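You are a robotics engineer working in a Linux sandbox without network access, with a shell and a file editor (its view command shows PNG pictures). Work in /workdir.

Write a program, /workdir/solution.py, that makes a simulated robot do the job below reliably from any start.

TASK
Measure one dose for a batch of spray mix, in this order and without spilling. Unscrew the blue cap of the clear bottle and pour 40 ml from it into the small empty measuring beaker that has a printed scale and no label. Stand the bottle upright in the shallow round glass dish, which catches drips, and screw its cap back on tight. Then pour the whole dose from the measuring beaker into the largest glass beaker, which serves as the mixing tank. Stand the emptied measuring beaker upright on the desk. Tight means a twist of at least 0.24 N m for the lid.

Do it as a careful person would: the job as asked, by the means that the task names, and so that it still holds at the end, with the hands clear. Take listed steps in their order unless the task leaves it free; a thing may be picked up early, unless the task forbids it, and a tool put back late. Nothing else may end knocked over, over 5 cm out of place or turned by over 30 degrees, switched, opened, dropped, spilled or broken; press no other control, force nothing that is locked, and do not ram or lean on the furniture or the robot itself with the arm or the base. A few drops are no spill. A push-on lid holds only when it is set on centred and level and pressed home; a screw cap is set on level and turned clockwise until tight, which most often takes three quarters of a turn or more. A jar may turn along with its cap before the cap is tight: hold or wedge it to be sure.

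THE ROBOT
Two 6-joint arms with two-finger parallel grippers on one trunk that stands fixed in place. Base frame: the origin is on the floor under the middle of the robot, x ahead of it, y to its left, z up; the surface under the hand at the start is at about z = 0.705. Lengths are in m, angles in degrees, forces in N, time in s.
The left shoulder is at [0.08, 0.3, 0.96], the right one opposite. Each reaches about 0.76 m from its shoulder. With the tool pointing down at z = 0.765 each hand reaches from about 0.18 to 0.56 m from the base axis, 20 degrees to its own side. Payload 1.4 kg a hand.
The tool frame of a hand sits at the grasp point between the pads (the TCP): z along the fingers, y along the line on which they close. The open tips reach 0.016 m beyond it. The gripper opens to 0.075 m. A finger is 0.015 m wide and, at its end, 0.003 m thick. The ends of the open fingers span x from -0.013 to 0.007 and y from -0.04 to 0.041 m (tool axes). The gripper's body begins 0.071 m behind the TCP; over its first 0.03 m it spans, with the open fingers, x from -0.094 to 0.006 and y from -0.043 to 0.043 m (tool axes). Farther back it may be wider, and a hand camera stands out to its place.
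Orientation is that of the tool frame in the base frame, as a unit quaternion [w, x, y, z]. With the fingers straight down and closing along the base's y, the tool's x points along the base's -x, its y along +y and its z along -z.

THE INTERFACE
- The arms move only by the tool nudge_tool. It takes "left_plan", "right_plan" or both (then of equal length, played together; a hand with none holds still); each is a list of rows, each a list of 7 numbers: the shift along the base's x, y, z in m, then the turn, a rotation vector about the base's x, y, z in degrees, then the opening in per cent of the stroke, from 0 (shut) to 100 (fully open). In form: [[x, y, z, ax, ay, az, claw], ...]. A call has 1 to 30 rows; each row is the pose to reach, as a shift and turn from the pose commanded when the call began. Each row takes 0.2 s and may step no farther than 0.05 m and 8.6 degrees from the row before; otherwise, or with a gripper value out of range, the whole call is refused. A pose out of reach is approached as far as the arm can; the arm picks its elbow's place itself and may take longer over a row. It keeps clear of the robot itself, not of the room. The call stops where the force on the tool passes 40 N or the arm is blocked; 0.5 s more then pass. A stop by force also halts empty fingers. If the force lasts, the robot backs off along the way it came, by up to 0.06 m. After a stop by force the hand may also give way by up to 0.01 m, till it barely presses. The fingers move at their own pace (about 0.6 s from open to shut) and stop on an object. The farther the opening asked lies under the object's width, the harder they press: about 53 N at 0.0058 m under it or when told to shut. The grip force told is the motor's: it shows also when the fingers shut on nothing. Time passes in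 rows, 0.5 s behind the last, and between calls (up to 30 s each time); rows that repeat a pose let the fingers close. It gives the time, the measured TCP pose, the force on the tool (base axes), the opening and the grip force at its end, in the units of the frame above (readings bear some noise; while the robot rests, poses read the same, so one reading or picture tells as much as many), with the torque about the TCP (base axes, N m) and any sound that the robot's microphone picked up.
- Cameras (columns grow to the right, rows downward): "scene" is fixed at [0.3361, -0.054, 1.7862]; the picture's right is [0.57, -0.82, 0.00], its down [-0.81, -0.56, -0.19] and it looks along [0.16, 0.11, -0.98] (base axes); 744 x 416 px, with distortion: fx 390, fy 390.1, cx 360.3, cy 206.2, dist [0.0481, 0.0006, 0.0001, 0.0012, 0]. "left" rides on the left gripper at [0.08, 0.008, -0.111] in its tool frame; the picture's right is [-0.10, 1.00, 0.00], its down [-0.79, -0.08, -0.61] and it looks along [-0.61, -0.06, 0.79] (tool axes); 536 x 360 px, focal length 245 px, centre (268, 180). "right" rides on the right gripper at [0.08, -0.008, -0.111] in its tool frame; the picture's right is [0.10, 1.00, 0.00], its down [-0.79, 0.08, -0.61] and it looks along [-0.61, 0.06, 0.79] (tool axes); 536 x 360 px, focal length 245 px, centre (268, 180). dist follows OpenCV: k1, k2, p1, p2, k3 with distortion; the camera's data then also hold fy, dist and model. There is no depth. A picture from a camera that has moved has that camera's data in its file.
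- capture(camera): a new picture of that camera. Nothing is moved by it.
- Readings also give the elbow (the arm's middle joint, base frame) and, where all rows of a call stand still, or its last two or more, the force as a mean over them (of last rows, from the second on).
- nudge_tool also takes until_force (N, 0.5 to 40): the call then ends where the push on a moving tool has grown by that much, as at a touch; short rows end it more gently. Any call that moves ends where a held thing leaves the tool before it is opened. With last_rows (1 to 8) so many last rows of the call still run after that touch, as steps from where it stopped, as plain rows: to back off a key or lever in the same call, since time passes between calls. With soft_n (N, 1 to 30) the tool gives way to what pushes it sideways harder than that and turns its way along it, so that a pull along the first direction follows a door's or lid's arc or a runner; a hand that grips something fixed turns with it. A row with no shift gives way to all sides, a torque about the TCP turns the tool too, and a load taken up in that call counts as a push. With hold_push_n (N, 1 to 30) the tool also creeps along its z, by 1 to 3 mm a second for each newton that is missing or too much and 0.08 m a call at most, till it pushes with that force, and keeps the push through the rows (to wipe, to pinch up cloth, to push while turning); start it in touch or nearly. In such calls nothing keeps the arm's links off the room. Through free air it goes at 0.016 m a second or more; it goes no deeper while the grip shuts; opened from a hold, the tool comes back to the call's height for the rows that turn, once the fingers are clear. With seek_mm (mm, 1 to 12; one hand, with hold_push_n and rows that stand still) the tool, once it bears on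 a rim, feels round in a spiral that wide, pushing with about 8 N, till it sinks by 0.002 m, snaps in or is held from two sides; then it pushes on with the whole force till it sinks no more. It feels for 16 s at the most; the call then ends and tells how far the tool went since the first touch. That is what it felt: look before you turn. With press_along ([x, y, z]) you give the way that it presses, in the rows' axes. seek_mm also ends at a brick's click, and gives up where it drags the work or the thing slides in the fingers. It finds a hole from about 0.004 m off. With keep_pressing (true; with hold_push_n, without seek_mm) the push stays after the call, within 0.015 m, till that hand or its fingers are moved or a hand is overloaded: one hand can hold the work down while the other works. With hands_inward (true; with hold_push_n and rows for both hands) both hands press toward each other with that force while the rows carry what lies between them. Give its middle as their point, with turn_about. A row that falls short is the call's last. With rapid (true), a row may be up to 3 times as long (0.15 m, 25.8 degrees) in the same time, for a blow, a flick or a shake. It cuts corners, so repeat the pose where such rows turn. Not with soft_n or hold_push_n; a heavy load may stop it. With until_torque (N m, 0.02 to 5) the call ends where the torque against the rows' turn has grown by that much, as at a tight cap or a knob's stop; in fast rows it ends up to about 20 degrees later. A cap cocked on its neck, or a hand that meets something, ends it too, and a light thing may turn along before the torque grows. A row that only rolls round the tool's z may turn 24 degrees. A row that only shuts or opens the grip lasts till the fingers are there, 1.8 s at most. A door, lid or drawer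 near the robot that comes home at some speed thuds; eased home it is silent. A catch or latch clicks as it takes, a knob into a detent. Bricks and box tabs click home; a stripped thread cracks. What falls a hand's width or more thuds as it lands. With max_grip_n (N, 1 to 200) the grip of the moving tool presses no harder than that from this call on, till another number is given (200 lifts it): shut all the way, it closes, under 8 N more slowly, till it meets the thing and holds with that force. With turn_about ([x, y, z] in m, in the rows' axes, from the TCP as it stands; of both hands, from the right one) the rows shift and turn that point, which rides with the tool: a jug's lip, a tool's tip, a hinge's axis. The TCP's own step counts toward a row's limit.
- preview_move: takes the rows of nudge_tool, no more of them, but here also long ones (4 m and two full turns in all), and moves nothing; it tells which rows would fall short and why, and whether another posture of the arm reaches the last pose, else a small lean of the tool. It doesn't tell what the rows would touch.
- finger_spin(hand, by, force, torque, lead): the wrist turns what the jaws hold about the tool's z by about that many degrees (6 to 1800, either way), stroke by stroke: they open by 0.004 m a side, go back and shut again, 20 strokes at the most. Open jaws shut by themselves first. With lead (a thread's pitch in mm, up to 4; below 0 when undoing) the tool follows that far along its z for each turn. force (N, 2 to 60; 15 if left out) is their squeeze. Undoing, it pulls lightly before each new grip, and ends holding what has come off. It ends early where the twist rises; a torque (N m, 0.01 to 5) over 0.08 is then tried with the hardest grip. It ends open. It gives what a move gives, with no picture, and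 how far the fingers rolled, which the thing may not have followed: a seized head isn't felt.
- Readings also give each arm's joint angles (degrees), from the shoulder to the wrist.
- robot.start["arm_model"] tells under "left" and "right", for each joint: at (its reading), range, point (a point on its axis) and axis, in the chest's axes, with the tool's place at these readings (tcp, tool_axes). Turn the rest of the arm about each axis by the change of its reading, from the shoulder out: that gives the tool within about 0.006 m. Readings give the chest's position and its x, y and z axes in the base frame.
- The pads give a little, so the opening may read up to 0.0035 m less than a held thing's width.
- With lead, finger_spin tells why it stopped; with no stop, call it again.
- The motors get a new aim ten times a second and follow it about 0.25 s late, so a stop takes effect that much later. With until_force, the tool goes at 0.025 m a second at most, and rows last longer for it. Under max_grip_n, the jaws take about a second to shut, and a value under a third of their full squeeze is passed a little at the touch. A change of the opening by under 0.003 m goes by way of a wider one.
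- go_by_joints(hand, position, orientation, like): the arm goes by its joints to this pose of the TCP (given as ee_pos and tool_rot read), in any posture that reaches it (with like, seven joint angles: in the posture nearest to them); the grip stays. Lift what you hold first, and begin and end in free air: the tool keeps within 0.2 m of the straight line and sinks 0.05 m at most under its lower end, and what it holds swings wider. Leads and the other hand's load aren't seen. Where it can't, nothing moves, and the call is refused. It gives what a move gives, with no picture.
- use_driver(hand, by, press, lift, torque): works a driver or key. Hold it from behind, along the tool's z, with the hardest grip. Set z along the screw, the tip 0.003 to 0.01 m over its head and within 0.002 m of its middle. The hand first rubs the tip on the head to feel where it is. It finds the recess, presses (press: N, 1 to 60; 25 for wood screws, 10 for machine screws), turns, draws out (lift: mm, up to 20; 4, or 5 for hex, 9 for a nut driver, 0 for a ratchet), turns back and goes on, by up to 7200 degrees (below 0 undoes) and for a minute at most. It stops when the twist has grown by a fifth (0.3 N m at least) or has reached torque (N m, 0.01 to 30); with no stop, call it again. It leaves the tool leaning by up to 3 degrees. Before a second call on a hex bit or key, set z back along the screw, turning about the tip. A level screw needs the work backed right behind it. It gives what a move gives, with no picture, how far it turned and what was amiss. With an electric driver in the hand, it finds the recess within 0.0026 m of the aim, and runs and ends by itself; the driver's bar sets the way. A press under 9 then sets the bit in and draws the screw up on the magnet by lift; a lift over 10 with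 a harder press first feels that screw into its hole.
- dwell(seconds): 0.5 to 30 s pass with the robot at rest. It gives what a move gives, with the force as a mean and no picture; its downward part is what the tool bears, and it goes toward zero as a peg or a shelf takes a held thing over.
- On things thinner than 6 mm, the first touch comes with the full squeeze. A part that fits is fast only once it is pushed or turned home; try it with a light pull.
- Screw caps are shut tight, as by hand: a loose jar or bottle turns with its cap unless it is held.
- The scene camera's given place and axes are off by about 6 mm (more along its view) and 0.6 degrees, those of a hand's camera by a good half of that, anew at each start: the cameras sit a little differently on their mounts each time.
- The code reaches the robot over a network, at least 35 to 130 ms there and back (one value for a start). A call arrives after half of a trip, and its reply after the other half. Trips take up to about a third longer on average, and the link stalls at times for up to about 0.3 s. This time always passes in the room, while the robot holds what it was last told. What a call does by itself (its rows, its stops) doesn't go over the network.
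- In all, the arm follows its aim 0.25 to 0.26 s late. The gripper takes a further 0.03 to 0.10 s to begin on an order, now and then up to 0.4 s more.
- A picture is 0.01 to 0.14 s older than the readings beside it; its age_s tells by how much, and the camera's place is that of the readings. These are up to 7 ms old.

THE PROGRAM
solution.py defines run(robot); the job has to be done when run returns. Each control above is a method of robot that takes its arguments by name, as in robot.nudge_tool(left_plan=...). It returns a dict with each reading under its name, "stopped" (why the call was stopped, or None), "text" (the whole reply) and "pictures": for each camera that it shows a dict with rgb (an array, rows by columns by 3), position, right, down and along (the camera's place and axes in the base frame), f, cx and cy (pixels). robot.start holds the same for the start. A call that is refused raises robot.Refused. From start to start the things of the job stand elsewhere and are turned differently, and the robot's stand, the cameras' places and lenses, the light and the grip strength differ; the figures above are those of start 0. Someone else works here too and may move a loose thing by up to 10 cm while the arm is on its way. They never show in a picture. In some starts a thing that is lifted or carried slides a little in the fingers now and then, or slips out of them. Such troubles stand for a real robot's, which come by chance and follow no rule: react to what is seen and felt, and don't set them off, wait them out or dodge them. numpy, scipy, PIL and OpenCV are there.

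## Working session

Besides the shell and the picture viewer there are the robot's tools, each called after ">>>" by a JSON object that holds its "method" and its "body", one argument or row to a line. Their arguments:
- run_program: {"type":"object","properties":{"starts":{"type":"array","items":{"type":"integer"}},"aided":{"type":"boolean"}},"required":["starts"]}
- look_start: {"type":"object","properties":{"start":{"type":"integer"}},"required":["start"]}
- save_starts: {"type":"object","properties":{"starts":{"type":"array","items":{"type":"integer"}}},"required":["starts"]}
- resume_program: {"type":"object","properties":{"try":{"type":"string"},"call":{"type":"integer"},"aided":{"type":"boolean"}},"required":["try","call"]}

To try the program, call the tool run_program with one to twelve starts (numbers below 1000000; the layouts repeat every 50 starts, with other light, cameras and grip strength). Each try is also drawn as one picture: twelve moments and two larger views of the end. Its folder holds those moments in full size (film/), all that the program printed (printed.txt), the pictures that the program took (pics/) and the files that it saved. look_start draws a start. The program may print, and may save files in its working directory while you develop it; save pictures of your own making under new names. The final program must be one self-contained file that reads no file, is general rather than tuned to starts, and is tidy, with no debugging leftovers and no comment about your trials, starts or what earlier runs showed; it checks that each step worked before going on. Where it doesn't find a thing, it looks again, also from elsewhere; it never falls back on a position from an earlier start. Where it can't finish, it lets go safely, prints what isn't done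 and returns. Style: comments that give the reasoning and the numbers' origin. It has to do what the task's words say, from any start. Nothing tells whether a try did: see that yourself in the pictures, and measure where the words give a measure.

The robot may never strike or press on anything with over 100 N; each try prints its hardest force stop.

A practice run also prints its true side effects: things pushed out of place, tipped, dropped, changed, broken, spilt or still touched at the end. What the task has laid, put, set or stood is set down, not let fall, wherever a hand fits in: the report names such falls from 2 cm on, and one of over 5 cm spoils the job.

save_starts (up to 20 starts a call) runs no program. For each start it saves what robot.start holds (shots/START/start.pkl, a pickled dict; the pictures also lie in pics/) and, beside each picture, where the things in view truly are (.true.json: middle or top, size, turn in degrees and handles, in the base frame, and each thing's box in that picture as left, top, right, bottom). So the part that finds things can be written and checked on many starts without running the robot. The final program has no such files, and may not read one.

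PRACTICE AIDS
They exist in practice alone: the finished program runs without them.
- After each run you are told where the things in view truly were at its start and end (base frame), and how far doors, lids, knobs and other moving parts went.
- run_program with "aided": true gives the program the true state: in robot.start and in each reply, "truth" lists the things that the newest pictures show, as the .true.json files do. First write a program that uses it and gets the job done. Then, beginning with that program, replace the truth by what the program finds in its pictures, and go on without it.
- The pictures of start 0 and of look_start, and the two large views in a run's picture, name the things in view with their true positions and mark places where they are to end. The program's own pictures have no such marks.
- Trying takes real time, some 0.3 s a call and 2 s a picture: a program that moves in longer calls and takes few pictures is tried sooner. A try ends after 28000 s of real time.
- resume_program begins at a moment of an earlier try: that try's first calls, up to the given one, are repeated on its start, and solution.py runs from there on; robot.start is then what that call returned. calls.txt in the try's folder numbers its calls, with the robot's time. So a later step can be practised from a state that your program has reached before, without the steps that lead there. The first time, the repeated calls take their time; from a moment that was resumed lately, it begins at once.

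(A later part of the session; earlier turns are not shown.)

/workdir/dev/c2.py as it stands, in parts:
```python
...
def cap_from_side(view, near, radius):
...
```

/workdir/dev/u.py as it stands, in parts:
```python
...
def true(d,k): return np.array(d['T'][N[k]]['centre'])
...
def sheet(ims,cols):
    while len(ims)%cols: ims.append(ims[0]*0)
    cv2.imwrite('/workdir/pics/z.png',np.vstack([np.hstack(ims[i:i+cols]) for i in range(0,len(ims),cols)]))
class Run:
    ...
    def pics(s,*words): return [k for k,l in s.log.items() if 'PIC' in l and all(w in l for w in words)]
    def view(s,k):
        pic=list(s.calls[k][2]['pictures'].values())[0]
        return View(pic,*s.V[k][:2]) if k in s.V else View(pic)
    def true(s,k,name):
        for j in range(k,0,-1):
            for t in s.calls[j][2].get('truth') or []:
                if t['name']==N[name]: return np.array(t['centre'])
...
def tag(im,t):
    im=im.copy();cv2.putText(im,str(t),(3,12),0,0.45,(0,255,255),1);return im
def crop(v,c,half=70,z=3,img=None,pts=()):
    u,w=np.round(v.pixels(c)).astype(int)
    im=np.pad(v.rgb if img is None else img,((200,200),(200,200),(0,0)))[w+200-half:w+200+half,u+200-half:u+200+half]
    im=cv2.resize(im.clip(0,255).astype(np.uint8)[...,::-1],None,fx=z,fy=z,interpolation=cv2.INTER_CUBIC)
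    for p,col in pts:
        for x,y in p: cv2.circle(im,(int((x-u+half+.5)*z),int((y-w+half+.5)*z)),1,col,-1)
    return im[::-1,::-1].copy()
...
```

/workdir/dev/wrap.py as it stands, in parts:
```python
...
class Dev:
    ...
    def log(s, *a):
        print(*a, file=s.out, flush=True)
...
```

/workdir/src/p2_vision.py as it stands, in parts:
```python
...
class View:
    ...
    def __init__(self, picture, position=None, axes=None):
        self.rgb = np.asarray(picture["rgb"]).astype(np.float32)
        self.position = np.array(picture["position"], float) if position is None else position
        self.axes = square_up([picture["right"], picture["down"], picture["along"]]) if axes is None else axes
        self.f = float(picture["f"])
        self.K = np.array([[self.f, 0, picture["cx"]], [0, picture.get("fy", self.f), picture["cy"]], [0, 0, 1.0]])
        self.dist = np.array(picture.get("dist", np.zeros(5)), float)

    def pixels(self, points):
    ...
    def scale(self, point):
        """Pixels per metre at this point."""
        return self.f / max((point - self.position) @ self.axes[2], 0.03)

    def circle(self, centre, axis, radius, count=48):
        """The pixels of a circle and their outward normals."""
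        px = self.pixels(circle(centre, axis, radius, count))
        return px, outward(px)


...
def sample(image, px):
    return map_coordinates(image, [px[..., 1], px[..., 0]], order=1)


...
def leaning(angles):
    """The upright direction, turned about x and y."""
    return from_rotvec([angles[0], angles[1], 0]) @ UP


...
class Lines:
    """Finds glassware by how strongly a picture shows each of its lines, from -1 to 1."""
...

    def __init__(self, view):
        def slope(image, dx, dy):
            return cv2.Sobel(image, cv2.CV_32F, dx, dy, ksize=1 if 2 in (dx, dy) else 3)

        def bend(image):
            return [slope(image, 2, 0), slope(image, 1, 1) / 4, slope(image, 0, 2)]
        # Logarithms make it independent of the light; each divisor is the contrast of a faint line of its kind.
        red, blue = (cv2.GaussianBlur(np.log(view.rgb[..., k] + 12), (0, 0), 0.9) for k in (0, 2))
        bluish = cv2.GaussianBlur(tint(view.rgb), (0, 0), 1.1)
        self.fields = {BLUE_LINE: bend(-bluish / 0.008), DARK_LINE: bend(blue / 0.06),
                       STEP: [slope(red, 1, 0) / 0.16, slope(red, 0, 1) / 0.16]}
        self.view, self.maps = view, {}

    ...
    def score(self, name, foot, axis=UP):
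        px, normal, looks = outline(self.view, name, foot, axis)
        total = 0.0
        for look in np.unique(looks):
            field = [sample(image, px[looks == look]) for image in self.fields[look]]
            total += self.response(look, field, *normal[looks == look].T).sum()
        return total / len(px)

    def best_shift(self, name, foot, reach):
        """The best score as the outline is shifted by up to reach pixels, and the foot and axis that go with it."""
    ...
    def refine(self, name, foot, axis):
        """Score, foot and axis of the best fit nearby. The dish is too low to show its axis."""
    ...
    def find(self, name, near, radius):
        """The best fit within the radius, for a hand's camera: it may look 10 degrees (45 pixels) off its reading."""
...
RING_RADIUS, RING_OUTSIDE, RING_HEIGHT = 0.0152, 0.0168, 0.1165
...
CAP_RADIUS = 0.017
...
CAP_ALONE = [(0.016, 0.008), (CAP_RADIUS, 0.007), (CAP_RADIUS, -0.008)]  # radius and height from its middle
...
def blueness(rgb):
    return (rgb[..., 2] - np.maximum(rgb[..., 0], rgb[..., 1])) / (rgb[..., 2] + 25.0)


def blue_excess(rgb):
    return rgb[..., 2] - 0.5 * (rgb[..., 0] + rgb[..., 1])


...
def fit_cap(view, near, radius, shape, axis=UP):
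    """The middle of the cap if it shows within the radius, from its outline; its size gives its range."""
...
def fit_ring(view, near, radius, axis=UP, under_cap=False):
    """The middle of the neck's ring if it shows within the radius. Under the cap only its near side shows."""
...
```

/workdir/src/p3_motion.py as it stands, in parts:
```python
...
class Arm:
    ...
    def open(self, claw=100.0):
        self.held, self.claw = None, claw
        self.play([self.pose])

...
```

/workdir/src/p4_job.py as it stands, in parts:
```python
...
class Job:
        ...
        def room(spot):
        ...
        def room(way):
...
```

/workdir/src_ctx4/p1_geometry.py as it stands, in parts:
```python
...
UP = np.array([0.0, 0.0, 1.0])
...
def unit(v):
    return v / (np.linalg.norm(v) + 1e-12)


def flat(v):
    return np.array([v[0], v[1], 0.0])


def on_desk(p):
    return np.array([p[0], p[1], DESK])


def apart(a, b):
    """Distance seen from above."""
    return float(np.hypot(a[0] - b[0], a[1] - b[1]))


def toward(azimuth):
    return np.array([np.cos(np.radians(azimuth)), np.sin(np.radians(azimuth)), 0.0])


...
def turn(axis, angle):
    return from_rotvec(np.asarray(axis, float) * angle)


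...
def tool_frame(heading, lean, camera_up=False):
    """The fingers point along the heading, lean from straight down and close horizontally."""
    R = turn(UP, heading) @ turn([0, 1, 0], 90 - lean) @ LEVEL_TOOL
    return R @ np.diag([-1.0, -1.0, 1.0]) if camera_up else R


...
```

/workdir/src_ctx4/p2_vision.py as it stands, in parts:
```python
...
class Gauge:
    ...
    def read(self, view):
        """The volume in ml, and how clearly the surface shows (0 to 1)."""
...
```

```bash
cd /workdir; grep -n "empty_beaker\|find tank\|  find" runs/011_start3/log.txt | tail -50 | cut -c1-220
```

```text
390:265 t338 empty_beaker>approach>look_again>scene PIC scene
391:266 t341 empty_beaker>approach>travel L9 d(-41,-187,28) r(-14,21,25) c0 ->(357,250,900) F(-5,4,-2) M(-4,-2,-4) o52.8  |b(349,240,898) t23 y-1
392:267 t342 empty_beaker>approach>wait L3 d(0,0,0) r(0,0,0) c0 ->(357,250,900) F(-3,4,-2) M(1,-2,-5) o52.8 
393:268 t342 empty_beaker>approach PIC left
394:    find tank near(432,220,705) r0.03 -> 0.25 (398.9,232.5,692.2) axis(6,-1)
395:    find tank near(432,220,705) r0.13 -> 0.25 (399.6,231.5,694.0) axis(5,-0)
396:269 t346 empty_beaker>approach>look_again>travel L9 d(42,187,-29) r(14,-20,-25) c0 ->(400,433,873) F(-2,-2,2) M(-4,10,11) o52.8  |b(387,430,872) t2 y-24
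397:270 t346 empty_beaker>approach>look_again>scene PIC scene
398:271 t348 empty_beaker>approach>travel L9 d(-42,-185,29) r(-14,20,25) c0 ->(357,252,901) F(-3,2,-0) M(0,0,-4) o52.8  |b(350,241,899) t23 y-1
399:272 t349 empty_beaker>approach>wait L3 d(0,0,0) r(0,0,0) c0 ->(357,252,901) F(-2,1,-2) M(0,-3,-6) o52.8 
400:273 t349 empty_beaker>approach PIC left
401:    find tank near(432,220,705) r0.03 -> 0.29 (401.1,233.0,696.6) axis(4,-1)
402:    find tank near(432,220,705) r0.13 -> 0.29 (403.2,234.8,695.5) axis(3,-2)
403:274 t353 empty_beaker>approach>look_again>travel L9 d(41,185,-29) r(14,-20,-25) c0 ->(399,434,872) F(1,-1,3) M(-2,12,7) o52.8  |b(386,431,871) t2 y-24
404:275 t353 empty_beaker>approach>look_again>scene PIC scene
405:276 t356 empty_beaker>approach>travel L9 d(-41,-186,29) r(-14,20,25) c0 ->(357,250,900) F(-6,5,-3) M(-13,-4,-9) o50.8  |b(347,238,899) t21 y7
406:277 t357 empty_beaker>approach>wait L3 d(0,0,0) r(0,0,0) c0 ->(357,250,900) F(-3,3,-1) M(-6,-3,-4) o50.8 
407:278 t357 empty_beaker>approach PIC left
408:    find tank near(432,220,705) r0.03 -> 0.21 (397.9,231.5,690.8) axis(7,0)
409:    find tank near(432,220,705) r0.13 -> 0.27 (401.7,233.3,696.8) axis(4,-1)
410:279 t361 empty_beaker>approach>look_again>travel L9 d(42,187,-28) r(14,-20,-25) c0 ->(399,434,872) F(-2,-2,3) M(-4,4,8) o50.8  |b(384,430,871) t4 y-16
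411:280 t361 empty_beaker>approach>look_again>scene PIC scene
413:281 t363 empty_beaker>approach>travel L9 d(-41,-187,29) r(-14,20,25) c0 ->(357,251,900) F(-2,2,-2) M(0,-1,-4) o50.8  |b(347,238,899) t21 y7
414:282 t364 empty_beaker>approach>wait L3 d(0,0,0) r(0,0,0) c0 ->(357,251,900) F(-2,1,-1) M(0,-3,-2) o50.8 
415:283 t364 empty_beaker>approach PIC left
416:    find tank near(432,220,705) r0.03 -> 0.24 (400.3,233.7,691.8) axis(5,-1)
417:    find tank near(432,220,705) r0.13 -> 0.27 (471.7,399.9,674.5) axis(5,1)
418:284 t368 empty_beaker>approach>look_again>travel L9 d(41,186,-28) r(14,-20,-25) c0 ->(399,433,873) F(-1,-2,2) M(-4,8,10) o50.8  |b(384,429,872) t4 y-16
419:285 t368 empty_beaker>approach>look_again>scene PIC scene
420:286 t371 empty_beaker>approach>travel L9 d(-42,-186,28) r(-14,20,25) c0 ->(357,251,901) F(-2,3,-2) M(1,-6,-3) o50.8  |b(347,238,900) t21 y7
421:287 t372 empty_beaker>approach>wait L3 d(0,0,0) r(0,0,0) c0 ->(357,251,901) F(-2,2,-2) M(-2,1,-1) o50.8 
422:288 t372 empty_beaker>approach PIC left
423:    find tank near(432,220,705) r0.03 -> 0.24 (399.4,232.8,692.4) axis(5,-1)
424:    find tank near(432,220,705) r0.13 -> 0.27 (447.0,362.8,712.4) axis(1,-6)
425:289 t376 empty_beaker>approach>look_again>travel L9 d(42,186,-29) r(14,-20,-25) c0 ->(400,433,872) F(0,-1,2) M(0,6,4) o51.0  |b(383,429,871) t8 y-16
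426:290 t376 empty_beaker>approach>look_again>scene PIC scene
427:291 t378 empty_beaker>approach>travel L9 d(-42,-186,29) r(-14,20,25) c0 ->(357,252,901) F(-5,4,-3) M(1,-7,-3) o51.0  |b(346,238,901) t17 y8
428:292 t380 empty_beaker>approach>wait L3 d(0,0,0) r(0,0,0) c0 ->(357,252,901) F(-4,2,-2) M(-1,-4,-6) o51.0 
429:293 t380 empty_beaker>approach PIC left
430:    find tank near(432,220,705) r0.03 -> 0.27 (403.0,234.4,695.5) axis(3,-2)
431:    find tank near(432,220,705) r0.13 -> 0.28 (402.5,234.4,696.4) axis(3,-2)
432:294 t384 empty_beaker>approach>look_again>travel L9 d(42,185,-29) r(14,-20,-25) c0 ->(399,432,871) F(1,-0,2) M(-5,14,6) o51.0  |b(382,427,870) t7 y-15
433:295 t384 empty_beaker>approach>look_again>scene PIC scene
434:296 t386 empty_beaker>approach>travel L9 d(-41,-185,30) r(-13,20,25) c0 ->(358,251,902) F(-5,4,-2) M(-3,-10,-9) o50.0  |b(346,236,904) t15 y9
435:297 t387 empty_beaker>approach>wait L3 d(0,0,0) r(0,0,0) c0 ->(358,250,901) F(-3,2,-2) M(0,-2,-3) o50.0 
436:298 t387 empty_beaker>approach PIC left
437:    find tank near(432,220,705) r0.03 -> 0.26 (404.9,235.4,700.4) axis(1,-2)
438:    find tank near(432,220,705) r0.13 -> 0.28 (462.1,377.1,689.3) axis(6,2)
439:299 t391 empty_beaker>approach>look_again>travel L9 d(41,186,-30) r(13,-20,-25) c0 ->(399,434,872) F(-2,-2,1) M(-5,8,9) o50.5  |b(380,429,873) t9 y-15
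440:300 t391 empty_beaker>approach>look_again>scene PIC scene
```

```bash
cd /workdir/dev; grep -n "take_beaker\|empty_beaker" ../runs/011_start3/log.txt | head -32 | cut -c1-200; python - <<'E'
from u import *
r=Run('011_start3')
ks=r.pics('PIC left','empty_beaker');print(ks)
ims=[]
for k in [ks[2],288]:
    v=r.view(k);im=v.rgb.astype(np.uint8)[...,::-1].copy()
    ims.append(cv2.resize(im[::-1,::-1],None,fx=1.4,fy=1.4))
print(r.true(288,'tank'),r.view(288).position)
sheet(ims,2)
E
```

```text
341:229 t285 empty_beaker>take_beaker>approach>travel L13 d(229,-383,-101) r(-1,-58,-67) c100 ->(413,22,831) F(-4,5,3) M(-1,15,-5) o74.6 
342:230 t286 empty_beaker>take_beaker>approach>wait L3 d(0,0,0) r(0,0,0) c100 ->(413,22,831) F(-1,3,2) M(-3,12,-1) o74.6 
343:231 t286 empty_beaker>take_beaker>approach PIC left
345:232 t289 empty_beaker>take_beaker>settle L6 d(26,-30,-55) r(1,2,-0) c100 ->(442,-6,778) F(-2,4,2) M(1,-5,-3) o74.6 
346:233 t290 empty_beaker>take_beaker>settle L1 d(-3,-1,-2) r(-0,1,0) c100 ->(440,-8,777) F(-2,2,2) M(4,-4,-1) o74.6 
347:234 t290 empty_beaker>take_beaker PIC left
349:235 t292 empty_beaker>take_beaker>settle L5 d(14,-15,-35) r(0,0,-0) c100 ->(452,-23,740) F(-3,4,3) M(2,-2,-9) o74.6 
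350:236 t293 empty_beaker>take_beaker>settle L1 d(2,-1,2) r(-0,-1,0) c100 ->(454,-24,742) F(-1,3,4) M(4,9,-2) o74.6 
351:237 t295 empty_beaker>take_beaker>shut_on L1 d(0,0,0) r(0,0,0) c0 ->(456,-24,742) F(-3,4,3) M(-1,-5,10) o53.6 max_grip_n=30 |b(448,-23,741) t0 y-90
352:238 t296 empty_beaker>lift>settle L4 d(0,0,35) r(0,0,0) c0 ->(452,-21,764) F(1,-1,-3) M(-4,-6,-1) o53.4  |b(443,-20,761) t2 y-90
353:239 t297 empty_beaker>lift>settle L1 d(4,-3,14) r(-1,-1,0) c0 ->(455,-24,777) F(0,-0,-3) M(-6,-6,-1) o53.4  |b(447,-23,775) t0 y-90
354:240 t302 empty_beaker>approach>travel L21 d(-99,272,124) r(-2,27,85) c0 ->(359,243,915) F(0,-1,2) M(8,6,1) o53.4  |b(353,232,912) t24 y-8
355:241 t302 empty_beaker>approach>settle L1 d(-3,6,-14) r(-1,1,1) c0 ->(357,249,900) F(2,-1,1) M(8,6,8) o53.4  |b(351,239,897) t25 y-7
356:242 t304 empty_beaker>approach>wait L3 d(0,0,0) r(0,0,0) c0 ->(356,249,900) F(0,-1,2) M(4,3,3) o53.4 
357:243 t304 empty_beaker>approach PIC left
360:244 t307 empty_beaker>approach>look_again>travel L9 d(42,188,-28) r(14,-21,-26) c0 ->(397,435,868) F(-2,-3,1) M(-3,2,11) o53.4  |b(387,433,868) t2 y-31
361:245 t307 empty_beaker>approach>look_again>scene PIC scene
362:246 t310 empty_beaker>approach>travel L9 d(-39,-188,33) r(-13,20,26) c0 ->(357,252,902) F(-6,5,-3) M(-4,-4,-9) o52.9  |b(350,242,899) t23 y-3
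363:247 t311 empty_beaker>approach>wait L3 d(0,0,0) r(0,0,0) c0 ->(358,251,902) F(-3,2,-1) M(-3,-3,-2) o52.9 
364:248 t311 empty_beaker>approach PIC left
367:249 t315 empty_beaker>approach>look_again>travel L9 d(41,186,-30) r(14,-20,-25) c0 ->(399,433,870) F(-2,-2,2) M(-2,8,10) o52.9  |b(388,431,870) t2 y-26
368:250 t315 empty_beaker>approach>look_again>scene PIC scene
369:251 t318 empty_beaker>approach>travel L9 d(-43,-184,31) r(-14,20,25) c0 ->(355,252,902) F(-4,2,-4) M(1,-5,0) o52.9  |b(348,241,900) t23 y-3
370:252 t319 empty_beaker>approach>wait L3 d(0,0,0) r(0,0,0) c0 ->(355,251,902) F(-4,2,-2) M(-1,-2,-7) o52.9 
371:253 t319 empty_beaker>approach PIC left
374:254 t323 empty_beaker>approach>look_again>travel L9 d(43,186,-30) r(14,-20,-26) c0 ->(400,434,872) F(-2,-2,-1) M(2,-6,9) o52.9  |b(388,431,871) t2 y-26
375:255 t323 empty_beaker>approach>look_again>scene PIC scene
376:256 t326 empty_beaker>approach>travel L9 d(-42,-186,29) r(-14,20,25) c0 ->(356,251,901) F(-5,3,-2) M(-9,-6,-6) o52.9  |b(349,241,899) t23 y-4
377:257 t327 empty_beaker>approach>wait L3 d(0,0,0) r(0,0,0) c0 ->(357,251,901) F(-3,1,-2) M(-4,-3,-7) o52.9 
378:258 t327 empty_beaker>approach PIC left
381:259 t330 empty_beaker>approach>look_again>travel L9 d(42,186,-29) r(14,-20,-25) c0 ->(398,434,872) F(-2,-2,0) M(1,-5,6) o52.9  |b(387,431,872) t2 y-26
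382:260 t330 empty_beaker>approach>look_again>scene PIC scene
[231, 234, 243, 248, 253, 258, 263, 268, 273, 278, 283, 288, 293, 298]
[0.4 0.2 0.8] [0.3 0.2 1. ]
```

View /workdir/pics/z.png

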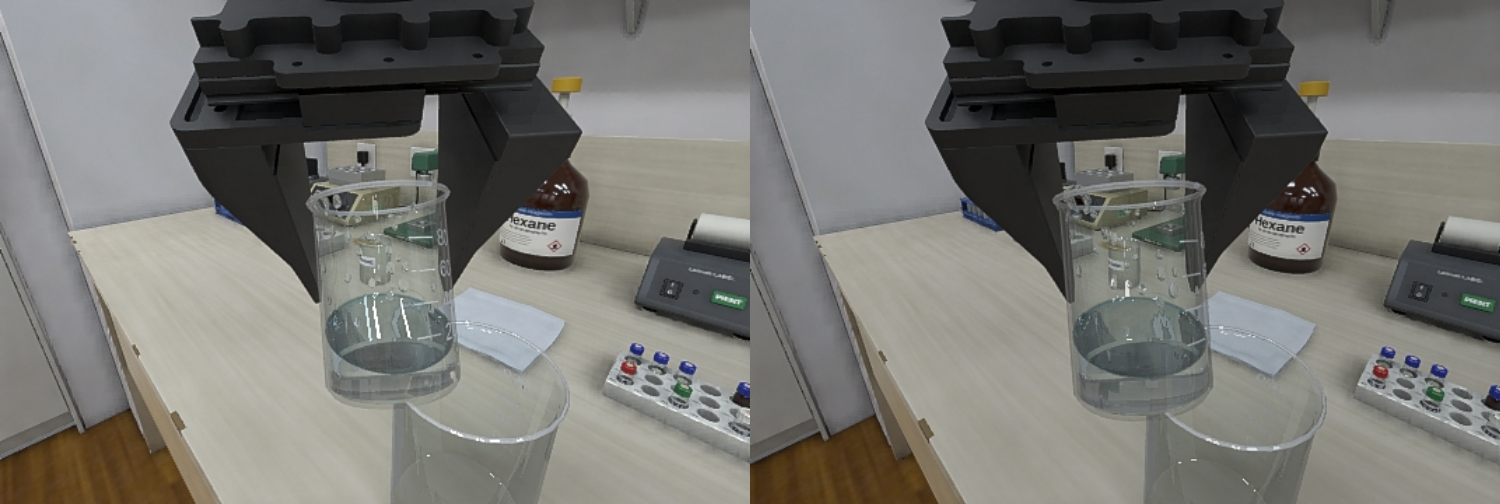

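```bash
cd /workdir/dev; for r in 010_start0 010_start7 010_start12 010_start18 008_start7; do echo $r; grep -n "find tank\|empty_beaker.*PIC" ../runs/$r/log.txt | cut -c1-160 | head -12; done; python - <<'E'
from u import *
r=Run('011_start3');print(r.true(288,'tank')*1000)
E
```

```text
010_start0
325:228 t286 empty_beaker>take_beaker>approach PIC left
329:231 t289 empty_beaker>take_beaker PIC left
010_start7
286:201 t230 empty_beaker>take_beaker>approach PIC left
289:203 t231 empty_beaker>take_beaker PIC left
297:210 t243 empty_beaker>approach PIC left
298:    find tank near(507,297,705) r0.03 -> 0.24 (506.8,289.9,732.2) axis(0,1)
299:    find tank near(507,297,705) r0.13 -> 0.24 (506.8,289.9,732.2) axis(0,1)
301:212 t246 empty_beaker>approach>look_again>scene PIC scene
303:214 t249 empty_beaker>approach PIC left
304:    find tank near(507,297,705) r0.03 -> 0.28 (507.2,284.4,734.2) axis(-1,0)
305:    find tank near(507,297,705) r0.13 -> 0.28 (507.2,284.4,734.2) axis(-1,0)
307:216 t252 empty_beaker>approach>look_again>scene PIC scene
309:218 t255 empty_beaker>approach PIC left
310:    find tank near(507,297,705) r0.03 -> 0.27 (507.4,286.8,726.3) axis(-1,-0)
010_start12
330:231 t272 empty_beaker>take_beaker>approach PIC left
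334:233 t276 empty_beaker>take_beaker>approach>look_again>scene PIC scene
336:235 t280 empty_beaker>take_beaker>approach PIC left
340:238 t283 empty_beaker>take_beaker PIC left
350:247 t296 empty_beaker>approach PIC left
351:    find tank near(529,261,705) r0.03 -> 0.17 (527.1,257.6,715.9) axis(-0,-1)
352:    find tank near(529,261,705) r0.13 -> 0.18 (588.3,163.8,708.0) axis(-1,-1)
354:249 t299 empty_beaker>approach>look_again>scene PIC scene
356:251 t302 empty_beaker>approach PIC left
357:    find tank near(529,261,705) r0.03 -> 0.24 (531.3,255.9,710.8) axis(-2,-2)
358:    find tank near(529,261,705) r0.13 -> 0.24 (531.3,255.9,710.8) axis(-2,-2)
360:253 t305 empty_beaker>approach>look_again>scene PIC scene
010_start18
008_start7
[411. 226. 768.]grep: ../runs/008_start7/log.txt: No such file or directory
```

```bash
cd /workdir/dev; python c2.py 011_start1 011_start3 011_start9 011_start18 010_start0 010_start7 010_start12 2>&1 | cut -c1-170
```

```text
Traceback (most recent call last):
  File "/workdir/dev/c2.py", line 67, in <module>
    rows=np.array(rows);print(n,len(rows),'min good',rows[:,0].min().round(),'median',np.nanmedian(rows,0),'sd',np.nanstd(rows,0),'%.2fs'%(time.time()-t0))
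                                                     ~~~~^^^^^
IndexError: too many indices for array: array is 1-dimensional, but 2 were indexed
```

```bash
cd /workdir/dev; python c2.py 011_start3 011_start9 011_start18 010_start0 010_start7 010_start12 2>&1 | cut -c1-170
```

```text
011_start3 23 min good 42.0 median [75.  -2.3  5.6 -5.   0.5 -1.   0.1 -1.7] sd [21.8  5.   3.5  4.7  0.8  3.4  0.6  2. ] 0.07s
    67 [53.3 -3.1  6.  -7.   1.  -1.1  0.2 -4.1]
    69 [48.3 -3.4  6.3 -7.1  1.6 -1.1  0.1 -4.5]
    153 [43.3 -3.   6.5 -7.7  0.3 -1.1  0.2 -4.2]
    155 [43.3 -2.6  9.  -7.9  0.5 -1.1  0.2 -4.1]
    157 [46.7 -2.5  9.3 -8.7 -0.4 -1.3  0.2 -3.7]
    159 [46.7 -1.7  7.7 -8.5 -0.  -1.5  0.3 -3.7]
011_start9 27 min good 55.0 median [88.3 -0.5  1.9 -1.3  2.1  1.3  0.1 -0.5] sd [14.9  5.7  2.2  2.5  1.1  5.5  0.5  1.7] 0.06s
    62 [68.3 16.7  3.3 -7.  -0.7 18.9  1.8 -4.8]
    64 [55.  -3.5  2.2 -4.3  0.3 -1.   0.1 -4. ]
    145 [73.3  3.1  2.3 -2.  -1.3  5.   0.5 -1.3]
    147 [71.7  6.1  3.4 -3.4  0.9  7.3  0.4 -1.7]
    149 [63.3  7.9  3.4 -4.5  1.6  9.3 -0.1 -2.4]
    151 [58.3 10.   3.7 -4.3  1.5 11.9 -0.4 -3.4]
011_start18 26 min good 50.0 median [ 61.7   5.1 -11.2  10.6   1.3  -1.3  -0.    0.6] sd [14.7  4.2  9.1  5.2  2.   2.2  0.3  0.6] 0.04s
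    44 [83.3 15.3 12.7 25.3 -1.1 -7.2  0.8  1.7]
    72 [ 60.    4.7 -10.1  12.5   3.3   nan   nan   nan]
    146 [ 71.7   8.3 -14.5  11.9   2.9   nan   nan   nan]
    148 [ 61.7   6.4 -16.   10.    1.6   nan   nan   nan]
    150 [ 56.7   6.7 -16.8  12.5  -2.6   nan   nan   nan]
    152 [ 63.3   8.8 -18.7  13.   -1.9   nan   nan   nan]
010_start0 22 min good 75.0 median [ 91.7  10.5 -13.4  14.5  -3.7  -0.2   0.    0.1] sd [6.6 5.2 7.6 4.1 2.8 1.  0.1 0.5] 0.05s
    32 [95.  19.8  3.3  5.6 -4.   nan  nan  nan]
    77 [ 93.3   8.2 -13.2  15.4  -5.7   nan   nan   nan]
    204 [ 96.7  14.  -13.8  14.8   1.5   nan   nan   nan]
010_start7 20 min good 60.0 median [95.   7.6  0.6  1.7 -1.3  0.4  0.2  0. ] sd [13.1  3.5  2.4  1.2  0.5  4.8  0.4  1.3] 0.05s
    56 [60.   7.9 -1.3  1.  -1.   nan  nan  nan]
    58 [75.  14.8 -0.1  1.1 -2.1  9.4  0.8 -2.6]
    140 [75.  11.8 -0.   1.4 -1.6  7.1  0.6 -1.8]
    142 [76.7 13.9  0.1  1.3 -1.1  8.4  0.5 -2.2]
    144 [73.3 11.1  0.7  1.4 -1.6  5.5  0.5 -1.1]
    146 [75.  12.2  1.7  1.3 -1.2  6.9  0.6 -1.7]
010_start12 27 min good 47.0 median [ 75.    8.7 -17.1  14.9  -1.9  -0.8   0.1  -0. ] sd [12.6  5.3  6.1  2.5  2.   5.2  1.   1.6] 0.05s
    60 [ 61.7  15.4 -19.   14.7  -0.4  10.5  -1.9  -3. ]
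    147 [ 60.   17.8 -18.8  14.8   0.2  10.9  -2.   -3.3]
    151 [ 65.   15.7 -19.8  14.1   0.7   5.8  -1.1  -1.7]
    153 [ 70.   16.7 -19.7  13.6   0.5   9.6  -1.7  -2.9]
    155 [ 50.    3.1 -17.1  13.3  -1.3  -7.    1.6  -2.3]
    157 [ 60.   17.3 -20.3  13.3   0.1   8.1  -1.6  -2.2]
```

```bash
cd /workdir/dev; cat > c3.py <<'E'
from c2 import *
ims=[]
for n,k in [('011_start3',67),('011_start3',155),('011_start9',62),('011_start9',151),('011_start18',148),('010_start7',58),('010_start12',60),('010_start12',155)]:
    r=Run(n);v=r.view(k);t=r.true(k,'cap');g,x=cap_from_side(v,t,.03)
    px=v.pixels(np.vstack([circle(x[:3]+z*UP,UP,CAP_RADIUS,40) for z in(-.008,.0077)]))
    ims.append(tag(crop(v,x[:3],60,3,pts=[(px,(0,255,0))]),'%s %d'%(n,k)))
sheet(ims,4)
E
python c3.py
```

```text
(no output)
```

View /workdir/pics/z.png

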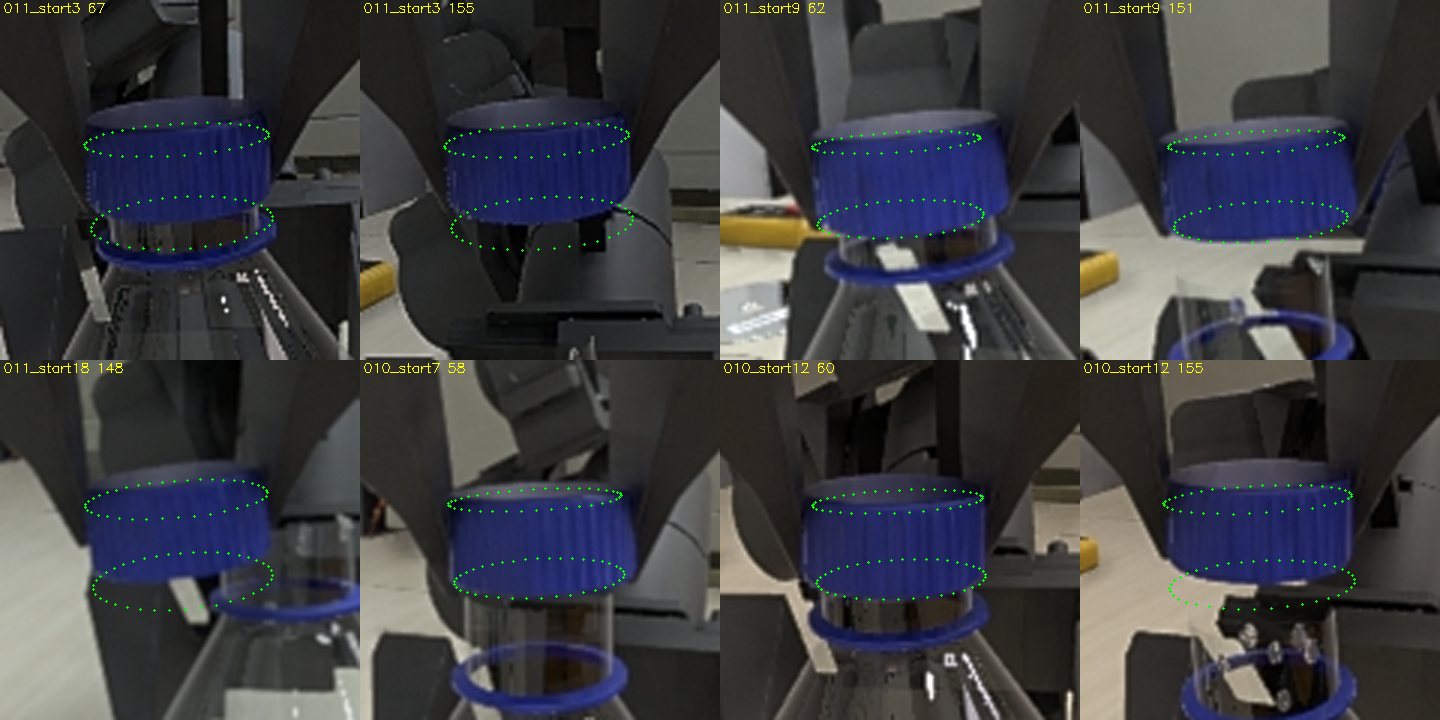

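```bash
cd /workdir/dev; cat > c4.py <<'E'
from u import *
def cap_from_side(view, near, radius):
    """The middle of the cap if it shows within the radius, by its sides and lower edge: its top mirrors the room."""
    disc = cv2.getStructuringElement(cv2.MORPH_ELLIPSE, (int(0.5 * CAP_RADIUS * view.scale(near)) | 1,) * 2)
    mask = cv2.morphologyEx((blueness(view.rgb) > 0.25).astype(np.uint8), cv2.MORPH_OPEN, disc)  # drops the thin rings
    _, _, stats, middles = cv2.connectedComponentsWithStats(mask)
    excess, fits = blue_excess(view.rgb), []
    for width, pixel in zip(stats[1:, 2], middles[1:]):
        ray = view.ray(pixel)
        start = view.position + ray * view.f * 2 * CAP_RADIUS / width / (ray @ view.axes[2])
        if np.linalg.norm(start - near) > radius + 0.03:
            continue
        front, edge = unit(flat(-ray)), np.arccos(CAP_RADIUS / apart(start, view.position))
        angles = edge * np.r_[-np.ones(12), np.linspace(-0.8, 0.8, 16), np.ones(12)]
        heights = np.r_[np.linspace(0.004, -0.006, 12), np.full(16, -0.008), np.linspace(-0.006, 0.004, 12)]
        spokes = np.outer(np.cos(angles), front) + np.outer(np.sin(angles), np.cross(UP, front))
        body, lower = CAP_RADIUS * spokes + np.outer(heights, UP), heights[:, None] < -0.007
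        pose = np.r_[start, 0.0]

        def shown(v, step=0.0):
            return view.pixels(v[:3] + (body + step * np.where(lower, -UP, spokes)) @ turn(front, v[3]).T)
        for reach in (8, 6, 4, 3.5, 3.5):
            px = shown(pose)
            normal = shown(pose, 0.001) - px
            normal /= np.linalg.norm(normal, axis=1, keepdims=True)
            steps = np.linspace(-reach, reach, 29)
            profile = sample(excess, px[:, None] + steps[:, None] * normal[:, None])
            inner, outer = np.median(profile[:, :7], axis=1), profile[:, 7:].min(1)
            share = np.clip(2 * (profile - outer[:, None]) / np.maximum(inner - outer, 1)[:, None] - 0.5, 0, 1)
            share[:, :4] = 1
            offset = steps[0] + (steps[1] - steps[0]) * (np.minimum.accumulate(share, 1).sum(1) - 0.5)
            seen = (inner - outer > 15) & (outer < 0.6 * inner)
            fit = least_squares(lambda v: np.r_[(((shown(v) - px) * normal).sum(1) - offset) * seen, (v[:3] - start) / 0.02, v[3] / 12],
                                pose, loss="cauchy", f_scale=0.2 * reach, x_scale=[0.001, 0.001, 0.001, 1])
            pose = fit.x
        fits.append(((seen & (np.abs(fit.fun[:-4]) < 1.0)).mean(), pose))
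    return max(fits, key=lambda f: f[0]) if fits else (0, None)
if __name__=='__main__':
  ims=[]
  for n in sys.argv[1:]:
    r=Run(n);rows=[];bad=[]
    for k in r.pics('PIC left','cap'):
        if k not in r.V: continue
        v=r.view(k);p,R=r.V[k][2];t=r.true(k,'cap');h=unit(flat(R[:,2]));Q=np.array([h,np.cross(UP,h),UP])
        if np.linalg.norm(t-p)>.09: continue
        t0=time.time();g,x=cap_from_side(v,t,.03);dt=time.time()-t0;o=fit_cap(v,t,.04,CAP_ALONE)
        if x is None: print(k,None);continue
        rows.append(np.r_[g*100,Q@(x[:3]-p)*1000,x[3],(Q@(x[:3]-o)*1000 if o is not None else [np.nan]*3)])
        if g<.75 or (o is not None and np.abs(rows[-1][5:]).max()>3): 
            bad.append((k,rows[-1]))
            px=v.pixels(np.vstack([circle(z*UP,UP,CAP_RADIUS,40) for z in(-.008,.0077)])@turn(unit(flat(v.position-x[:3])),x[3]).T+x[:3])
            if len(bad)<4: ims.append(tag(crop(v,x[:3],60,2,pts=[(px,(0,255,0))]),'%s %d'%(n,k)))
    rows=np.array(rows);print(n,len(rows),'min good',rows[:,0].min().round(),'median',np.nanmedian(rows,0),'sd',np.nanstd(rows,0),'%.2fs'%dt)
    for b in bad[:5]: print('   ',*b)
  if ims: sheet(ims[:12],6)
E
python c4.py 011_start3 011_start9 011_start18 010_start0 010_start7 010_start12 010_start18 2>&1 | cut -c1-170
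```

```text
011_start3 23 min good 92.0 median [100.   -3.6  -0.2  -3.1   0.3  -0.9   0.1   0.4] sd [2.3 5.9 1.8 7.2 0.7 0.6 0.1 1.3] 0.02s
    45 [ 92.5  -4.2   1.1 -10.8   2.    0.2  -0.2  -5.9]
011_start9 27 min good 85.0 median [100.   -2.4  -0.3  -2.2   2.4  -1.    0.2   0.5] sd [ 3.4 10.3  1.8 11.8  0.7  0.8  0.1  0.4] 0.02s
011_start18 26 min good 78.0 median [100.    1.7  -0.3  -8.2   3.1  -2.4   0.1   0.8] sd [4.6 7.6 3.8 5.3 1.7 2.5 0.3 0.7] 0.02s
    44 [77.5  6.8 10.2  3.  -0.6 -6.8  0.8  1.6]
    65 [95.   1.4 10.5 -0.   1.7 -6.2  0.7  1.9]
010_start0 22 min good 75.0 median [100.   -5.2   0.   -4.1  -3.   -0.6   0.1   0.6] sd [ 5.8 15.6  4.4 16.7  2.7  1.4  0.2  0.6] 0.02s
    30 [ 92.5  46.8  14.1 -28.3  -2.9  -3.   -0.4   1.5]
    42 [100.    3.5  -2.8  -2.6  -3.2  -3.5   0.4   1.1]
    75 [87.5 -7.1  0.2 -7.4 -6.3 -3.   0.4  1.4]
010_start7 20 min good 90.0 median [97.5 -2.8 -0.4 -1.7 -0.5 -1.6  0.2  0.6] sd [2.8 8.4 1.8 9.2 0.8 1.8 0.2 0.5] 0.02s
    183 [100.   -3.1   1.5   6.6  -1.6  -9.   -0.4   2.1]
010_start12 27 min good 72.0 median [95.  -2.7 -4.4 -2.7 -2.8 -2.4  0.3  0.8] sd [6.  9.5 3.2 9.4 1.7 2.2 0.5 0.7] 0.02s
    149 [87.5 -2.7 -4.4 -3.5 -3.2 -4.1  0.9  1.2]
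    151 [90.  -2.8 -4.4 -2.9 -2.6 -7.3  1.4  2.1]
    153 [100.   -2.1  -4.5  -2.7  -2.8  -3.7   0.8   1.2]
    155 [100.   -2.9  -4.4  -2.7  -2.9  -6.8   1.3   2. ]
    157 [95.  -2.8 -4.5 -2.9 -3.6 -6.7  1.3  2.1]
Traceback (most recent call last):
  File "/workdir/dev/c4.py", line 53, in <module>
    rows=np.array(rows);print(n,len(rows),'min good',rows[:,0].min().round(),'median',np.nanmedian(rows,0),'sd',np.nanstd(rows,0),'%.2fs'%dt)
                                                     ~~~~^^^^^
IndexError: too many indices for array: array is 1-dimensional, but 2 were indexed
```

```bash
cd /workdir/dev; grep -n "set_aside\|STOP\|TROUBLE" ../runs/011_start18/log.txt | cut -c1-260 | tail -14; cat > c5.py <<'E'
from c4 import *
for n in '011_start3 011_start9 011_start18 010_start0 010_start7 010_start12'.split():
    r=Run(n)
    for k in r.pics('PIC left','pull_cap'):
        if k not in r.V: continue
        v=r.view(k);p,R=r.V[k][2];t=r.true(k,'cap');h=unit(flat(R[:,2]));Q=np.array([h,np.cross(UP,h),UP])
        g,x=cap_from_side(v,t,.03);b=r.true(k,'bottle')
        gap=t[2]-b[2]
        ring=fit_ring(v,x[:3]-(gap-(RING_HEIGHT-.0665))*UP,.008,under_cap=True)
        print(n,k,'true',Q@(t-b)*1000,'seen',None if ring is None else Q@(x[:3]-ring)*1000,round(x[3],1))
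E
python c5.py
```

```text
312:    recover TROUBLE the left arm was stopped: stopped in row 10 (left hand): the force on the tool passed its limit at 40 N (the readings are from after the stop); the commanded pose is now the measured one
313:205 t249 give_up>set_aside>carry>travel L1 d(9,-10,8) r(-2,-1,1) c0 ->(349,-98,743) F(-3,2,1) M(6,0,-3) o32.4  TXT:stops so far: 2, the hardest at 40 N |L(356,-90,722) t9 y176
314:206 t250 give_up>set_aside>carry>settle L1 d(3,-3,1) r(-1,-0,0) c0 ->(354,-102,747) F(-2,2,2) M(5,0,-4) o32.4  TXT:stops so far: 2, the hardest at 40 N |L(360,-95,727) t8 y177
315:207 t251 give_up>set_aside>put_down>lower_to_touch>settle L4 d(0,0,-28) r(0,0,0) c0 ->(357,-108,734) F(-4,5,9) M(15,6,3) o32.4  TXT:stops so far: 2, the hardest at 40 N |L(364,-101,715) t6 y177
316:208 t252 give_up>set_aside>put_down>lower_to_touch>settle L2 d(-3,6,-15) r(1,1,0) c0 ->(358,-110,733) F(-10,12,17) M(-1,-4,7) o32.4  TXT:stops so far: 2, the hardest at 40 N |L(367,-103,714) t5 y177
317:209 t253 give_up>set_aside>put_down>lower_to_touch L1 d(-5,8,-6) r(2,1,-0) c0 ->(359,-111,733) F(-7,8,15) M(11,1,10) o32.4  TXT:stops so far: 2, the hardest at 40 N
318:210 t254 give_up>set_aside>put_down>lower_to_touch L1 d(-5,9,-6) r(2,1,0) c0 ->(359,-111,732) F(-4,5,13) M(8,-6,7) o32.4  TXT:stops so far: 2, the hardest at 40 N
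319:211 t254 give_up>set_aside>put_down>lower_to_touch L1 d(-5,9,-6) r(2,1,0) c0 ->(359,-110,732) F(-4,3,12) M(4,2,-1) o32.4  TXT:stops so far: 2, the hardest at 40 N
320:212 t255 give_up>set_aside>put_down>lower_to_touch L1 d(-5,8,-6) r(2,1,0) c0 ->(358,-110,732) F(1,-1,10) M(-5,0,5) o32.4  TXT:stops so far: 2, the hardest at 40 N
321:213 t256 give_up>set_aside>let_go>relax L2 d(20,-20,24) r(-10,-7,-1) c0 ->(362,-106,733) F(1,-2,4) M(5,12,2) o32.4  TXT:stops so far: 2, the hardest at 40 N |L(370,-100,713) t2 y175
322:214 t257 give_up>set_aside>let_go>open L1 d(0,0,0) r(0,0,0) c100 ->(371,-96,731) F(-1,5,10) M(-13,21,-11) o74.7  TXT:stops so far: 2, the hardest at 40 N |b(451,-66,741) t0 y-92 |L(370,-100,713) t0 y175
323:215 t259 give_up>set_aside>let_go>withdraw>settle L4 d(0,0,25) r(0,0,0) c100 ->(362,-91,733) F(2,-3,-2) M(-5,-7,9) o74.9  TXT:stops so far: 2, the hardest at 40 N
324:216 t260 give_up>set_aside>let_go>withdraw>settle L4 d(9,-5,23) r(-2,-2,0) c100 ->(360,-88,745) F(1,-2,-2) M(-5,-3,6) o74.9  TXT:stops so far: 2, the hardest at 40 N
325:217 t262 give_up>set_aside>let_go>withdraw>settle L4 d(-13,23,49) r(-3,-2,0) c100 ->(346,-65,793) F(2,-3,-4) M(0,-2,1) o74.9  TXT:stops so far: 2, the hardest at 40 N
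011_start3 67 true [-3.1  0.5 66. ] seen [ 0.8  0.4 14.9] -0.4
011_start3 69 true [-5.8 -0.4 86. ] seen [-2.2  0.4 35.2] 1.1
011_start9 62 true [-0.8  0.6 65. ] seen [ 0.5  0.7 14.6] 2.5
011_start9 64 true [-7.8 -0.3 85. ] seen [-7.1  1.2 36.3] 2.4
011_start18 70 true [ 8.9 -0.  66. ] seen [-1.3  1.  17.9] 5.7
011_start18 72 true [ 5.4 -0.5 75. ] seen [-3.9  1.6 27.1] 5.3
010_start0 75 true [-1.2 -1.6 66. ] seen [-2.8 -0.4 15.6] -6.3
010_start0 77 true [-8.2 -2.7 84. ] seen [-15.2  -1.4  34.5] -7.3
010_start7 56 true [ 0.  0. 65.] seen [-1.6 -0.3 16.6] -0.2
010_start7 58 true [-3.6 -0.3 78. ] seen [-3.4 -1.6 28.5] -0.0
010_start12 60 true [ 0.8 -0.6 65. ] seen [-2.   0.6 15.8] -3.1
010_start12 62 true [-4.7 -1.6 77. ] seen [-8.1  0.9 26.8] -2.5
```

```bash
cd /workdir/dev; sed -e 's/pose = np.r_\[start, 0.0\]/pose = np.r_[start, 0.0, 0.0]/' -e 's/@ turn(front, v\[3\]).T/@ from_rotvec([v[3], v[4], 0]).T/' -e 's/v\[3\] \/ 12\]/v[3:] \/ 12]/' -e 's/x_scale=\[0.001, 0.001, 0.001, 1\]/x_scale=[0.001, 0.001, 0.001, 1, 1]/' -e 's/fit.fun\[:-4\]/fit.fun[:-5]/' -e 's/np.linspace(-0.8, 0.8, 16)/np.linspace(-0.9, 0.9, 16)/' c4.py | sed '/^if __name__/,$d' > c6.py; cat >> c6.py <<'E'
for n in '011_start3 011_start9 011_start18 010_start0 010_start7 010_start12'.split():
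    r=Run(n);rows=[]
    for k in r.pics('PIC left','pull_cap')+r.pics('PIC left','seat_cap'):
        if k not in r.V: continue
        v=r.view(k);p,R=r.V[k][2];t=r.true(k,'cap');h=unit(flat(R[:,2]));Q=np.array([h,np.cross(UP,h),UP])
        g,x=cap_from_side(v,t,.03)
        if x is None: continue
        R0=tool_frame(0,45)
        a=R0@(leaning(x[3:])@R)
        rows.append(np.r_[R0@((x[:3]-p)@R)*1000,a[:2]*57.3,g*100])
    rows=np.array(rows);print(n,len(rows),'first',rows[0],'med',np.median(rows,0),'sd',rows.std(0))
E
python c6.py
```

```text
011_start3 11 first [ -3.6  -0.2  -2.6  -2.3   0.  100. ] med [ -3.6  -0.2  -2.6  -2.9   0.2 100. ] sd [0.1 0.  0.1 0.4 0.3 0. ]
011_start9 11 first [-4.6 -0.2 -1.3 -1.7  1.6 97.5] med [ -4.1  -0.2  -1.6  -0.5   0.9 100. ] sd [0.3 0.  0.2 1.  0.4 0.7]
011_start18 20 first [ 0.8 -0.1 -8.5  3.6  4.6 97.5] med [  1.4  -0.3  -8.7   2.4   2.5 100. ] sd [0.4 0.1 0.5 1.7 1.1 2.2]
010_start0 9 first [-7.2  0.3 -6.3 -4.1 -6.8 87.5] med [ -6.1   0.1  -7.2  -1.9  -4.4 100. ] sd [0.5 0.1 0.5 3.2 1.7 5.2]
010_start7 9 first [-2.8 -0.4 -1.4 -2.9  0.  95. ] med [ -3.   -0.3  -1.5   0.2  -0.3 100. ] sd [0.3 0.1 0.1 1.  0.2 1.6]
010_start12 14 first [-1.6 -4.3 -2.7 -2.7 -3.4 95. ] med [ -2.5  -4.5  -2.2  -3.5  -3.3 100. ] sd [0.5 0.1 0.2 2.5 0.8 2.8]
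```

```bash
cd /workdir/dev; cat > slip.py <<'E'
from u import *
# changes of the opening while shut
for n in sys.argv[1:]:
    r=Run(n);out=[]
    for h in('left','right'):
        prev=None;shut=False
        for k,c in enumerate(r.calls):
            if not c or c[0]!='nudge_tool': continue
            pl=c[1].get(h+'_plan')
            o=c[2][h+'_opening']*1000
            now=shut if pl is None else pl[-1][6]==0
            if shut and now and prev is not None and abs(o-prev)>.45: out.append('%s%d:%.1f>%.1f %s'%(h[0],k,prev,o,r.log.get(k,'? ? ?').split()[2][-22:]))
            shut=now;prev=o
    print(n,out)
E
python slip.py 011_start1 011_start3 011_start9 011_start18 010_start0 010_start7 010_start12 010_start18
```

```text
011_start1 []
011_start3 ['l246:53.4>52.9 beaker>approach>travel', 'l276:52.8>50.8 beaker>approach>travel', 'l296:51.0>50.0 beaker>approach>travel', 'l299:50.0>50.5 oach>look_again>travel', 'r84:64.5>64.0 _dose>meter>aim>tip_to', 'r136:63.9>63.1 ut_down>lower_to_touch']
011_start9 []
011_start18 ['l41:33.0>32.4 uncap>unscrew>twist', 'r41:64.5>64.0 uncap>unscrew>twist']
010_start0 ['l187:30.4>29.9 recap>twist']
010_start7 ['l227:54.1>53.6 oach>look_again>travel', 'l255:53.2>51.9 oach>look_again>travel']
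010_start12 []
010_start18 []
```

```bash
cd /workdir; python - <<'E'
import re
p='src/p2_vision.py';s=open(p).read()
s=s.replace('''    def circle(self, centre, axis, radius, count=48):
        """The pixels''','''    def behind(self, centre, axis, radius, half_height):
        """A mask of what a cylinder covers in the picture, with two pixels to spare."""
        corners = self.pixels(np.vstack([circle(centre + z * axis, axis, radius) for z in (-half_height, half_height)]))
        mask = cv2.fillConvexPoly(np.zeros(self.rgb.shape[:2], np.uint8), cv2.convexHull(np.round(corners).astype(np.int32)), 1)
        return cv2.dilate(mask, np.ones((5, 5))) > 0

    def circle(self, centre, axis, radius, count=48):
        """The pixels''')
s=s.replace('''    def __init__(self, view):
        def slope(image, dx, dy):
            return cv2.Sobel(image, cv2.CV_32F, dx, dy, ksize=1 if 2 in (dx, dy) else 3)
''','''    def __init__(self, view, hidden=False):
        self.shown = np.ones(view.rgb.shape[:2], np.float32) * np.logical_not(hidden)

        def slope(image, dx, dy):
            return cv2.Sobel(image, cv2.CV_32F, dx, dy, ksize=1 if 2 in (dx, dy) else 3) * self.shown
''')
s=s.replace('''        return total / len(px)

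    def best_shift''','''        return total / max(sample(self.shown, px).sum(), 0.6 * len(px))  # a part may be out of sight, but not most

    def best_shift''')
open(p,'w').write(s)
E
cd dev; cat > t1.py <<'E'
from u import *
for n,ks in (('011_start3',[243,273,283,288,298]),('010_start7',[210,214,218]),('010_start12',[247,251])):
    r=Run(n)
    for k in ks:
        v=r.view(k);(p,R),held=r.V[k][2:4];t=on_desk(r.true(k,'tank'))
        ax=R@held[2];foot=p+R@held[1]
        hid=v.behind(foot+.036*ax,ax,.029,.039)
        out=[]
        for h in (False,hid):
            L=Lines(v,h);s,f,a=L.find('tank',t,.03)
            far=max((L.find('tank',t+.1*toward(az),.02) for az in range(0,360,60)),key=lambda x:x[0]*(apart(x[1]+.124*x[2],f+.124*a)>.03))
            out.append('%.2f %s far %.2f'%(s,(f+.124*(a-UP)-t)*1000,far[0]))
        s,f,a=Lines(v).refine('beaker',foot,ax)
        R0=tool_frame(0,55)
        print(n,k,*out,'| held %.2f'%s,R0@((f+.046*a-p)@R)*1000,(R0@(a@R))[:2]*57.3)
E
python t1.py
```

```text
011_start3 243 0.41 [-2.8  6.1 -4.9] far 0.25 0.42 [-3.4  6.2 -4.6] far 0.29 | held 0.26 [-1.1 -0.9  0.3] [-3.5  0.7]
011_start3 273 0.40 [-1.5  4.5 -8.9] far 0.23 0.41 [-2.1  4.2 -6. ] far 0.25 | held 0.18 [-3.9  0.5 -0.7] [-0.7 -0.6]
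011_start3 283 0.36 [-2.3  4.6 -8.6] far 0.26 0.40 [-1.1  4.6 -9.2] far 0.26 | held 0.21 [-6.2  0.6 -1.5] [-1.9 -1.1]
011_start3 288 0.37 [-2.3  4.3 -8.6] far 0.27 0.41 [-0.9  4.4 -9.4] far 0.23 | held 0.28 [-8.4  0.5 -0.3] [ 2.2 -0.8]
011_start3 298 0.36 [-3.4  4.3 -4.8] far 0.27 0.39 [-1.6  4.4 -8.6] far 0.24 | held 0.37 [-7.5 -0.5 -1.6] [-0. -0.]
010_start7 210 0.32 [-6.   0.9 38.5] far 0.22 0.20 [-5.6  1.5  9.1] far 0.19 | held 0.22 [-6.7 -1.8 -1.7] [-3.4 -0.7]
010_start7 214 0.36 [-10.4   2.7  27.7] far 0.30 0.19 [-6.3 -5.  -6.5] far 0.22 | held 0.18 [-6.1 -1.9 -1.7] [ 0.1 -1. ]
010_start7 218 0.36 [-9.2 -1.8 25.7] far 0.30 0.19 [ -2.9  -8.7 -45.2] far 0.21 | held 0.17 [-9.2 -2.  -0.1] [3.  0.2]
010_start12 247 0.28 [ 5.5 -0.4 26.7] far 0.21 0.21 [ 10.8  -7.2 -17.2] far 0.24 | held 0.04 [-4.8  0.5 -0.8] [ 1.3 -0.9]
010_start12 251 0.31 [ 3.   2.1 42.6] far 0.29 0.23 [ 4.3 -3.   8.8] far 0.24 | held 0.09 [-1.4 -0.8 -1. ] [-2.8  2.5]
```

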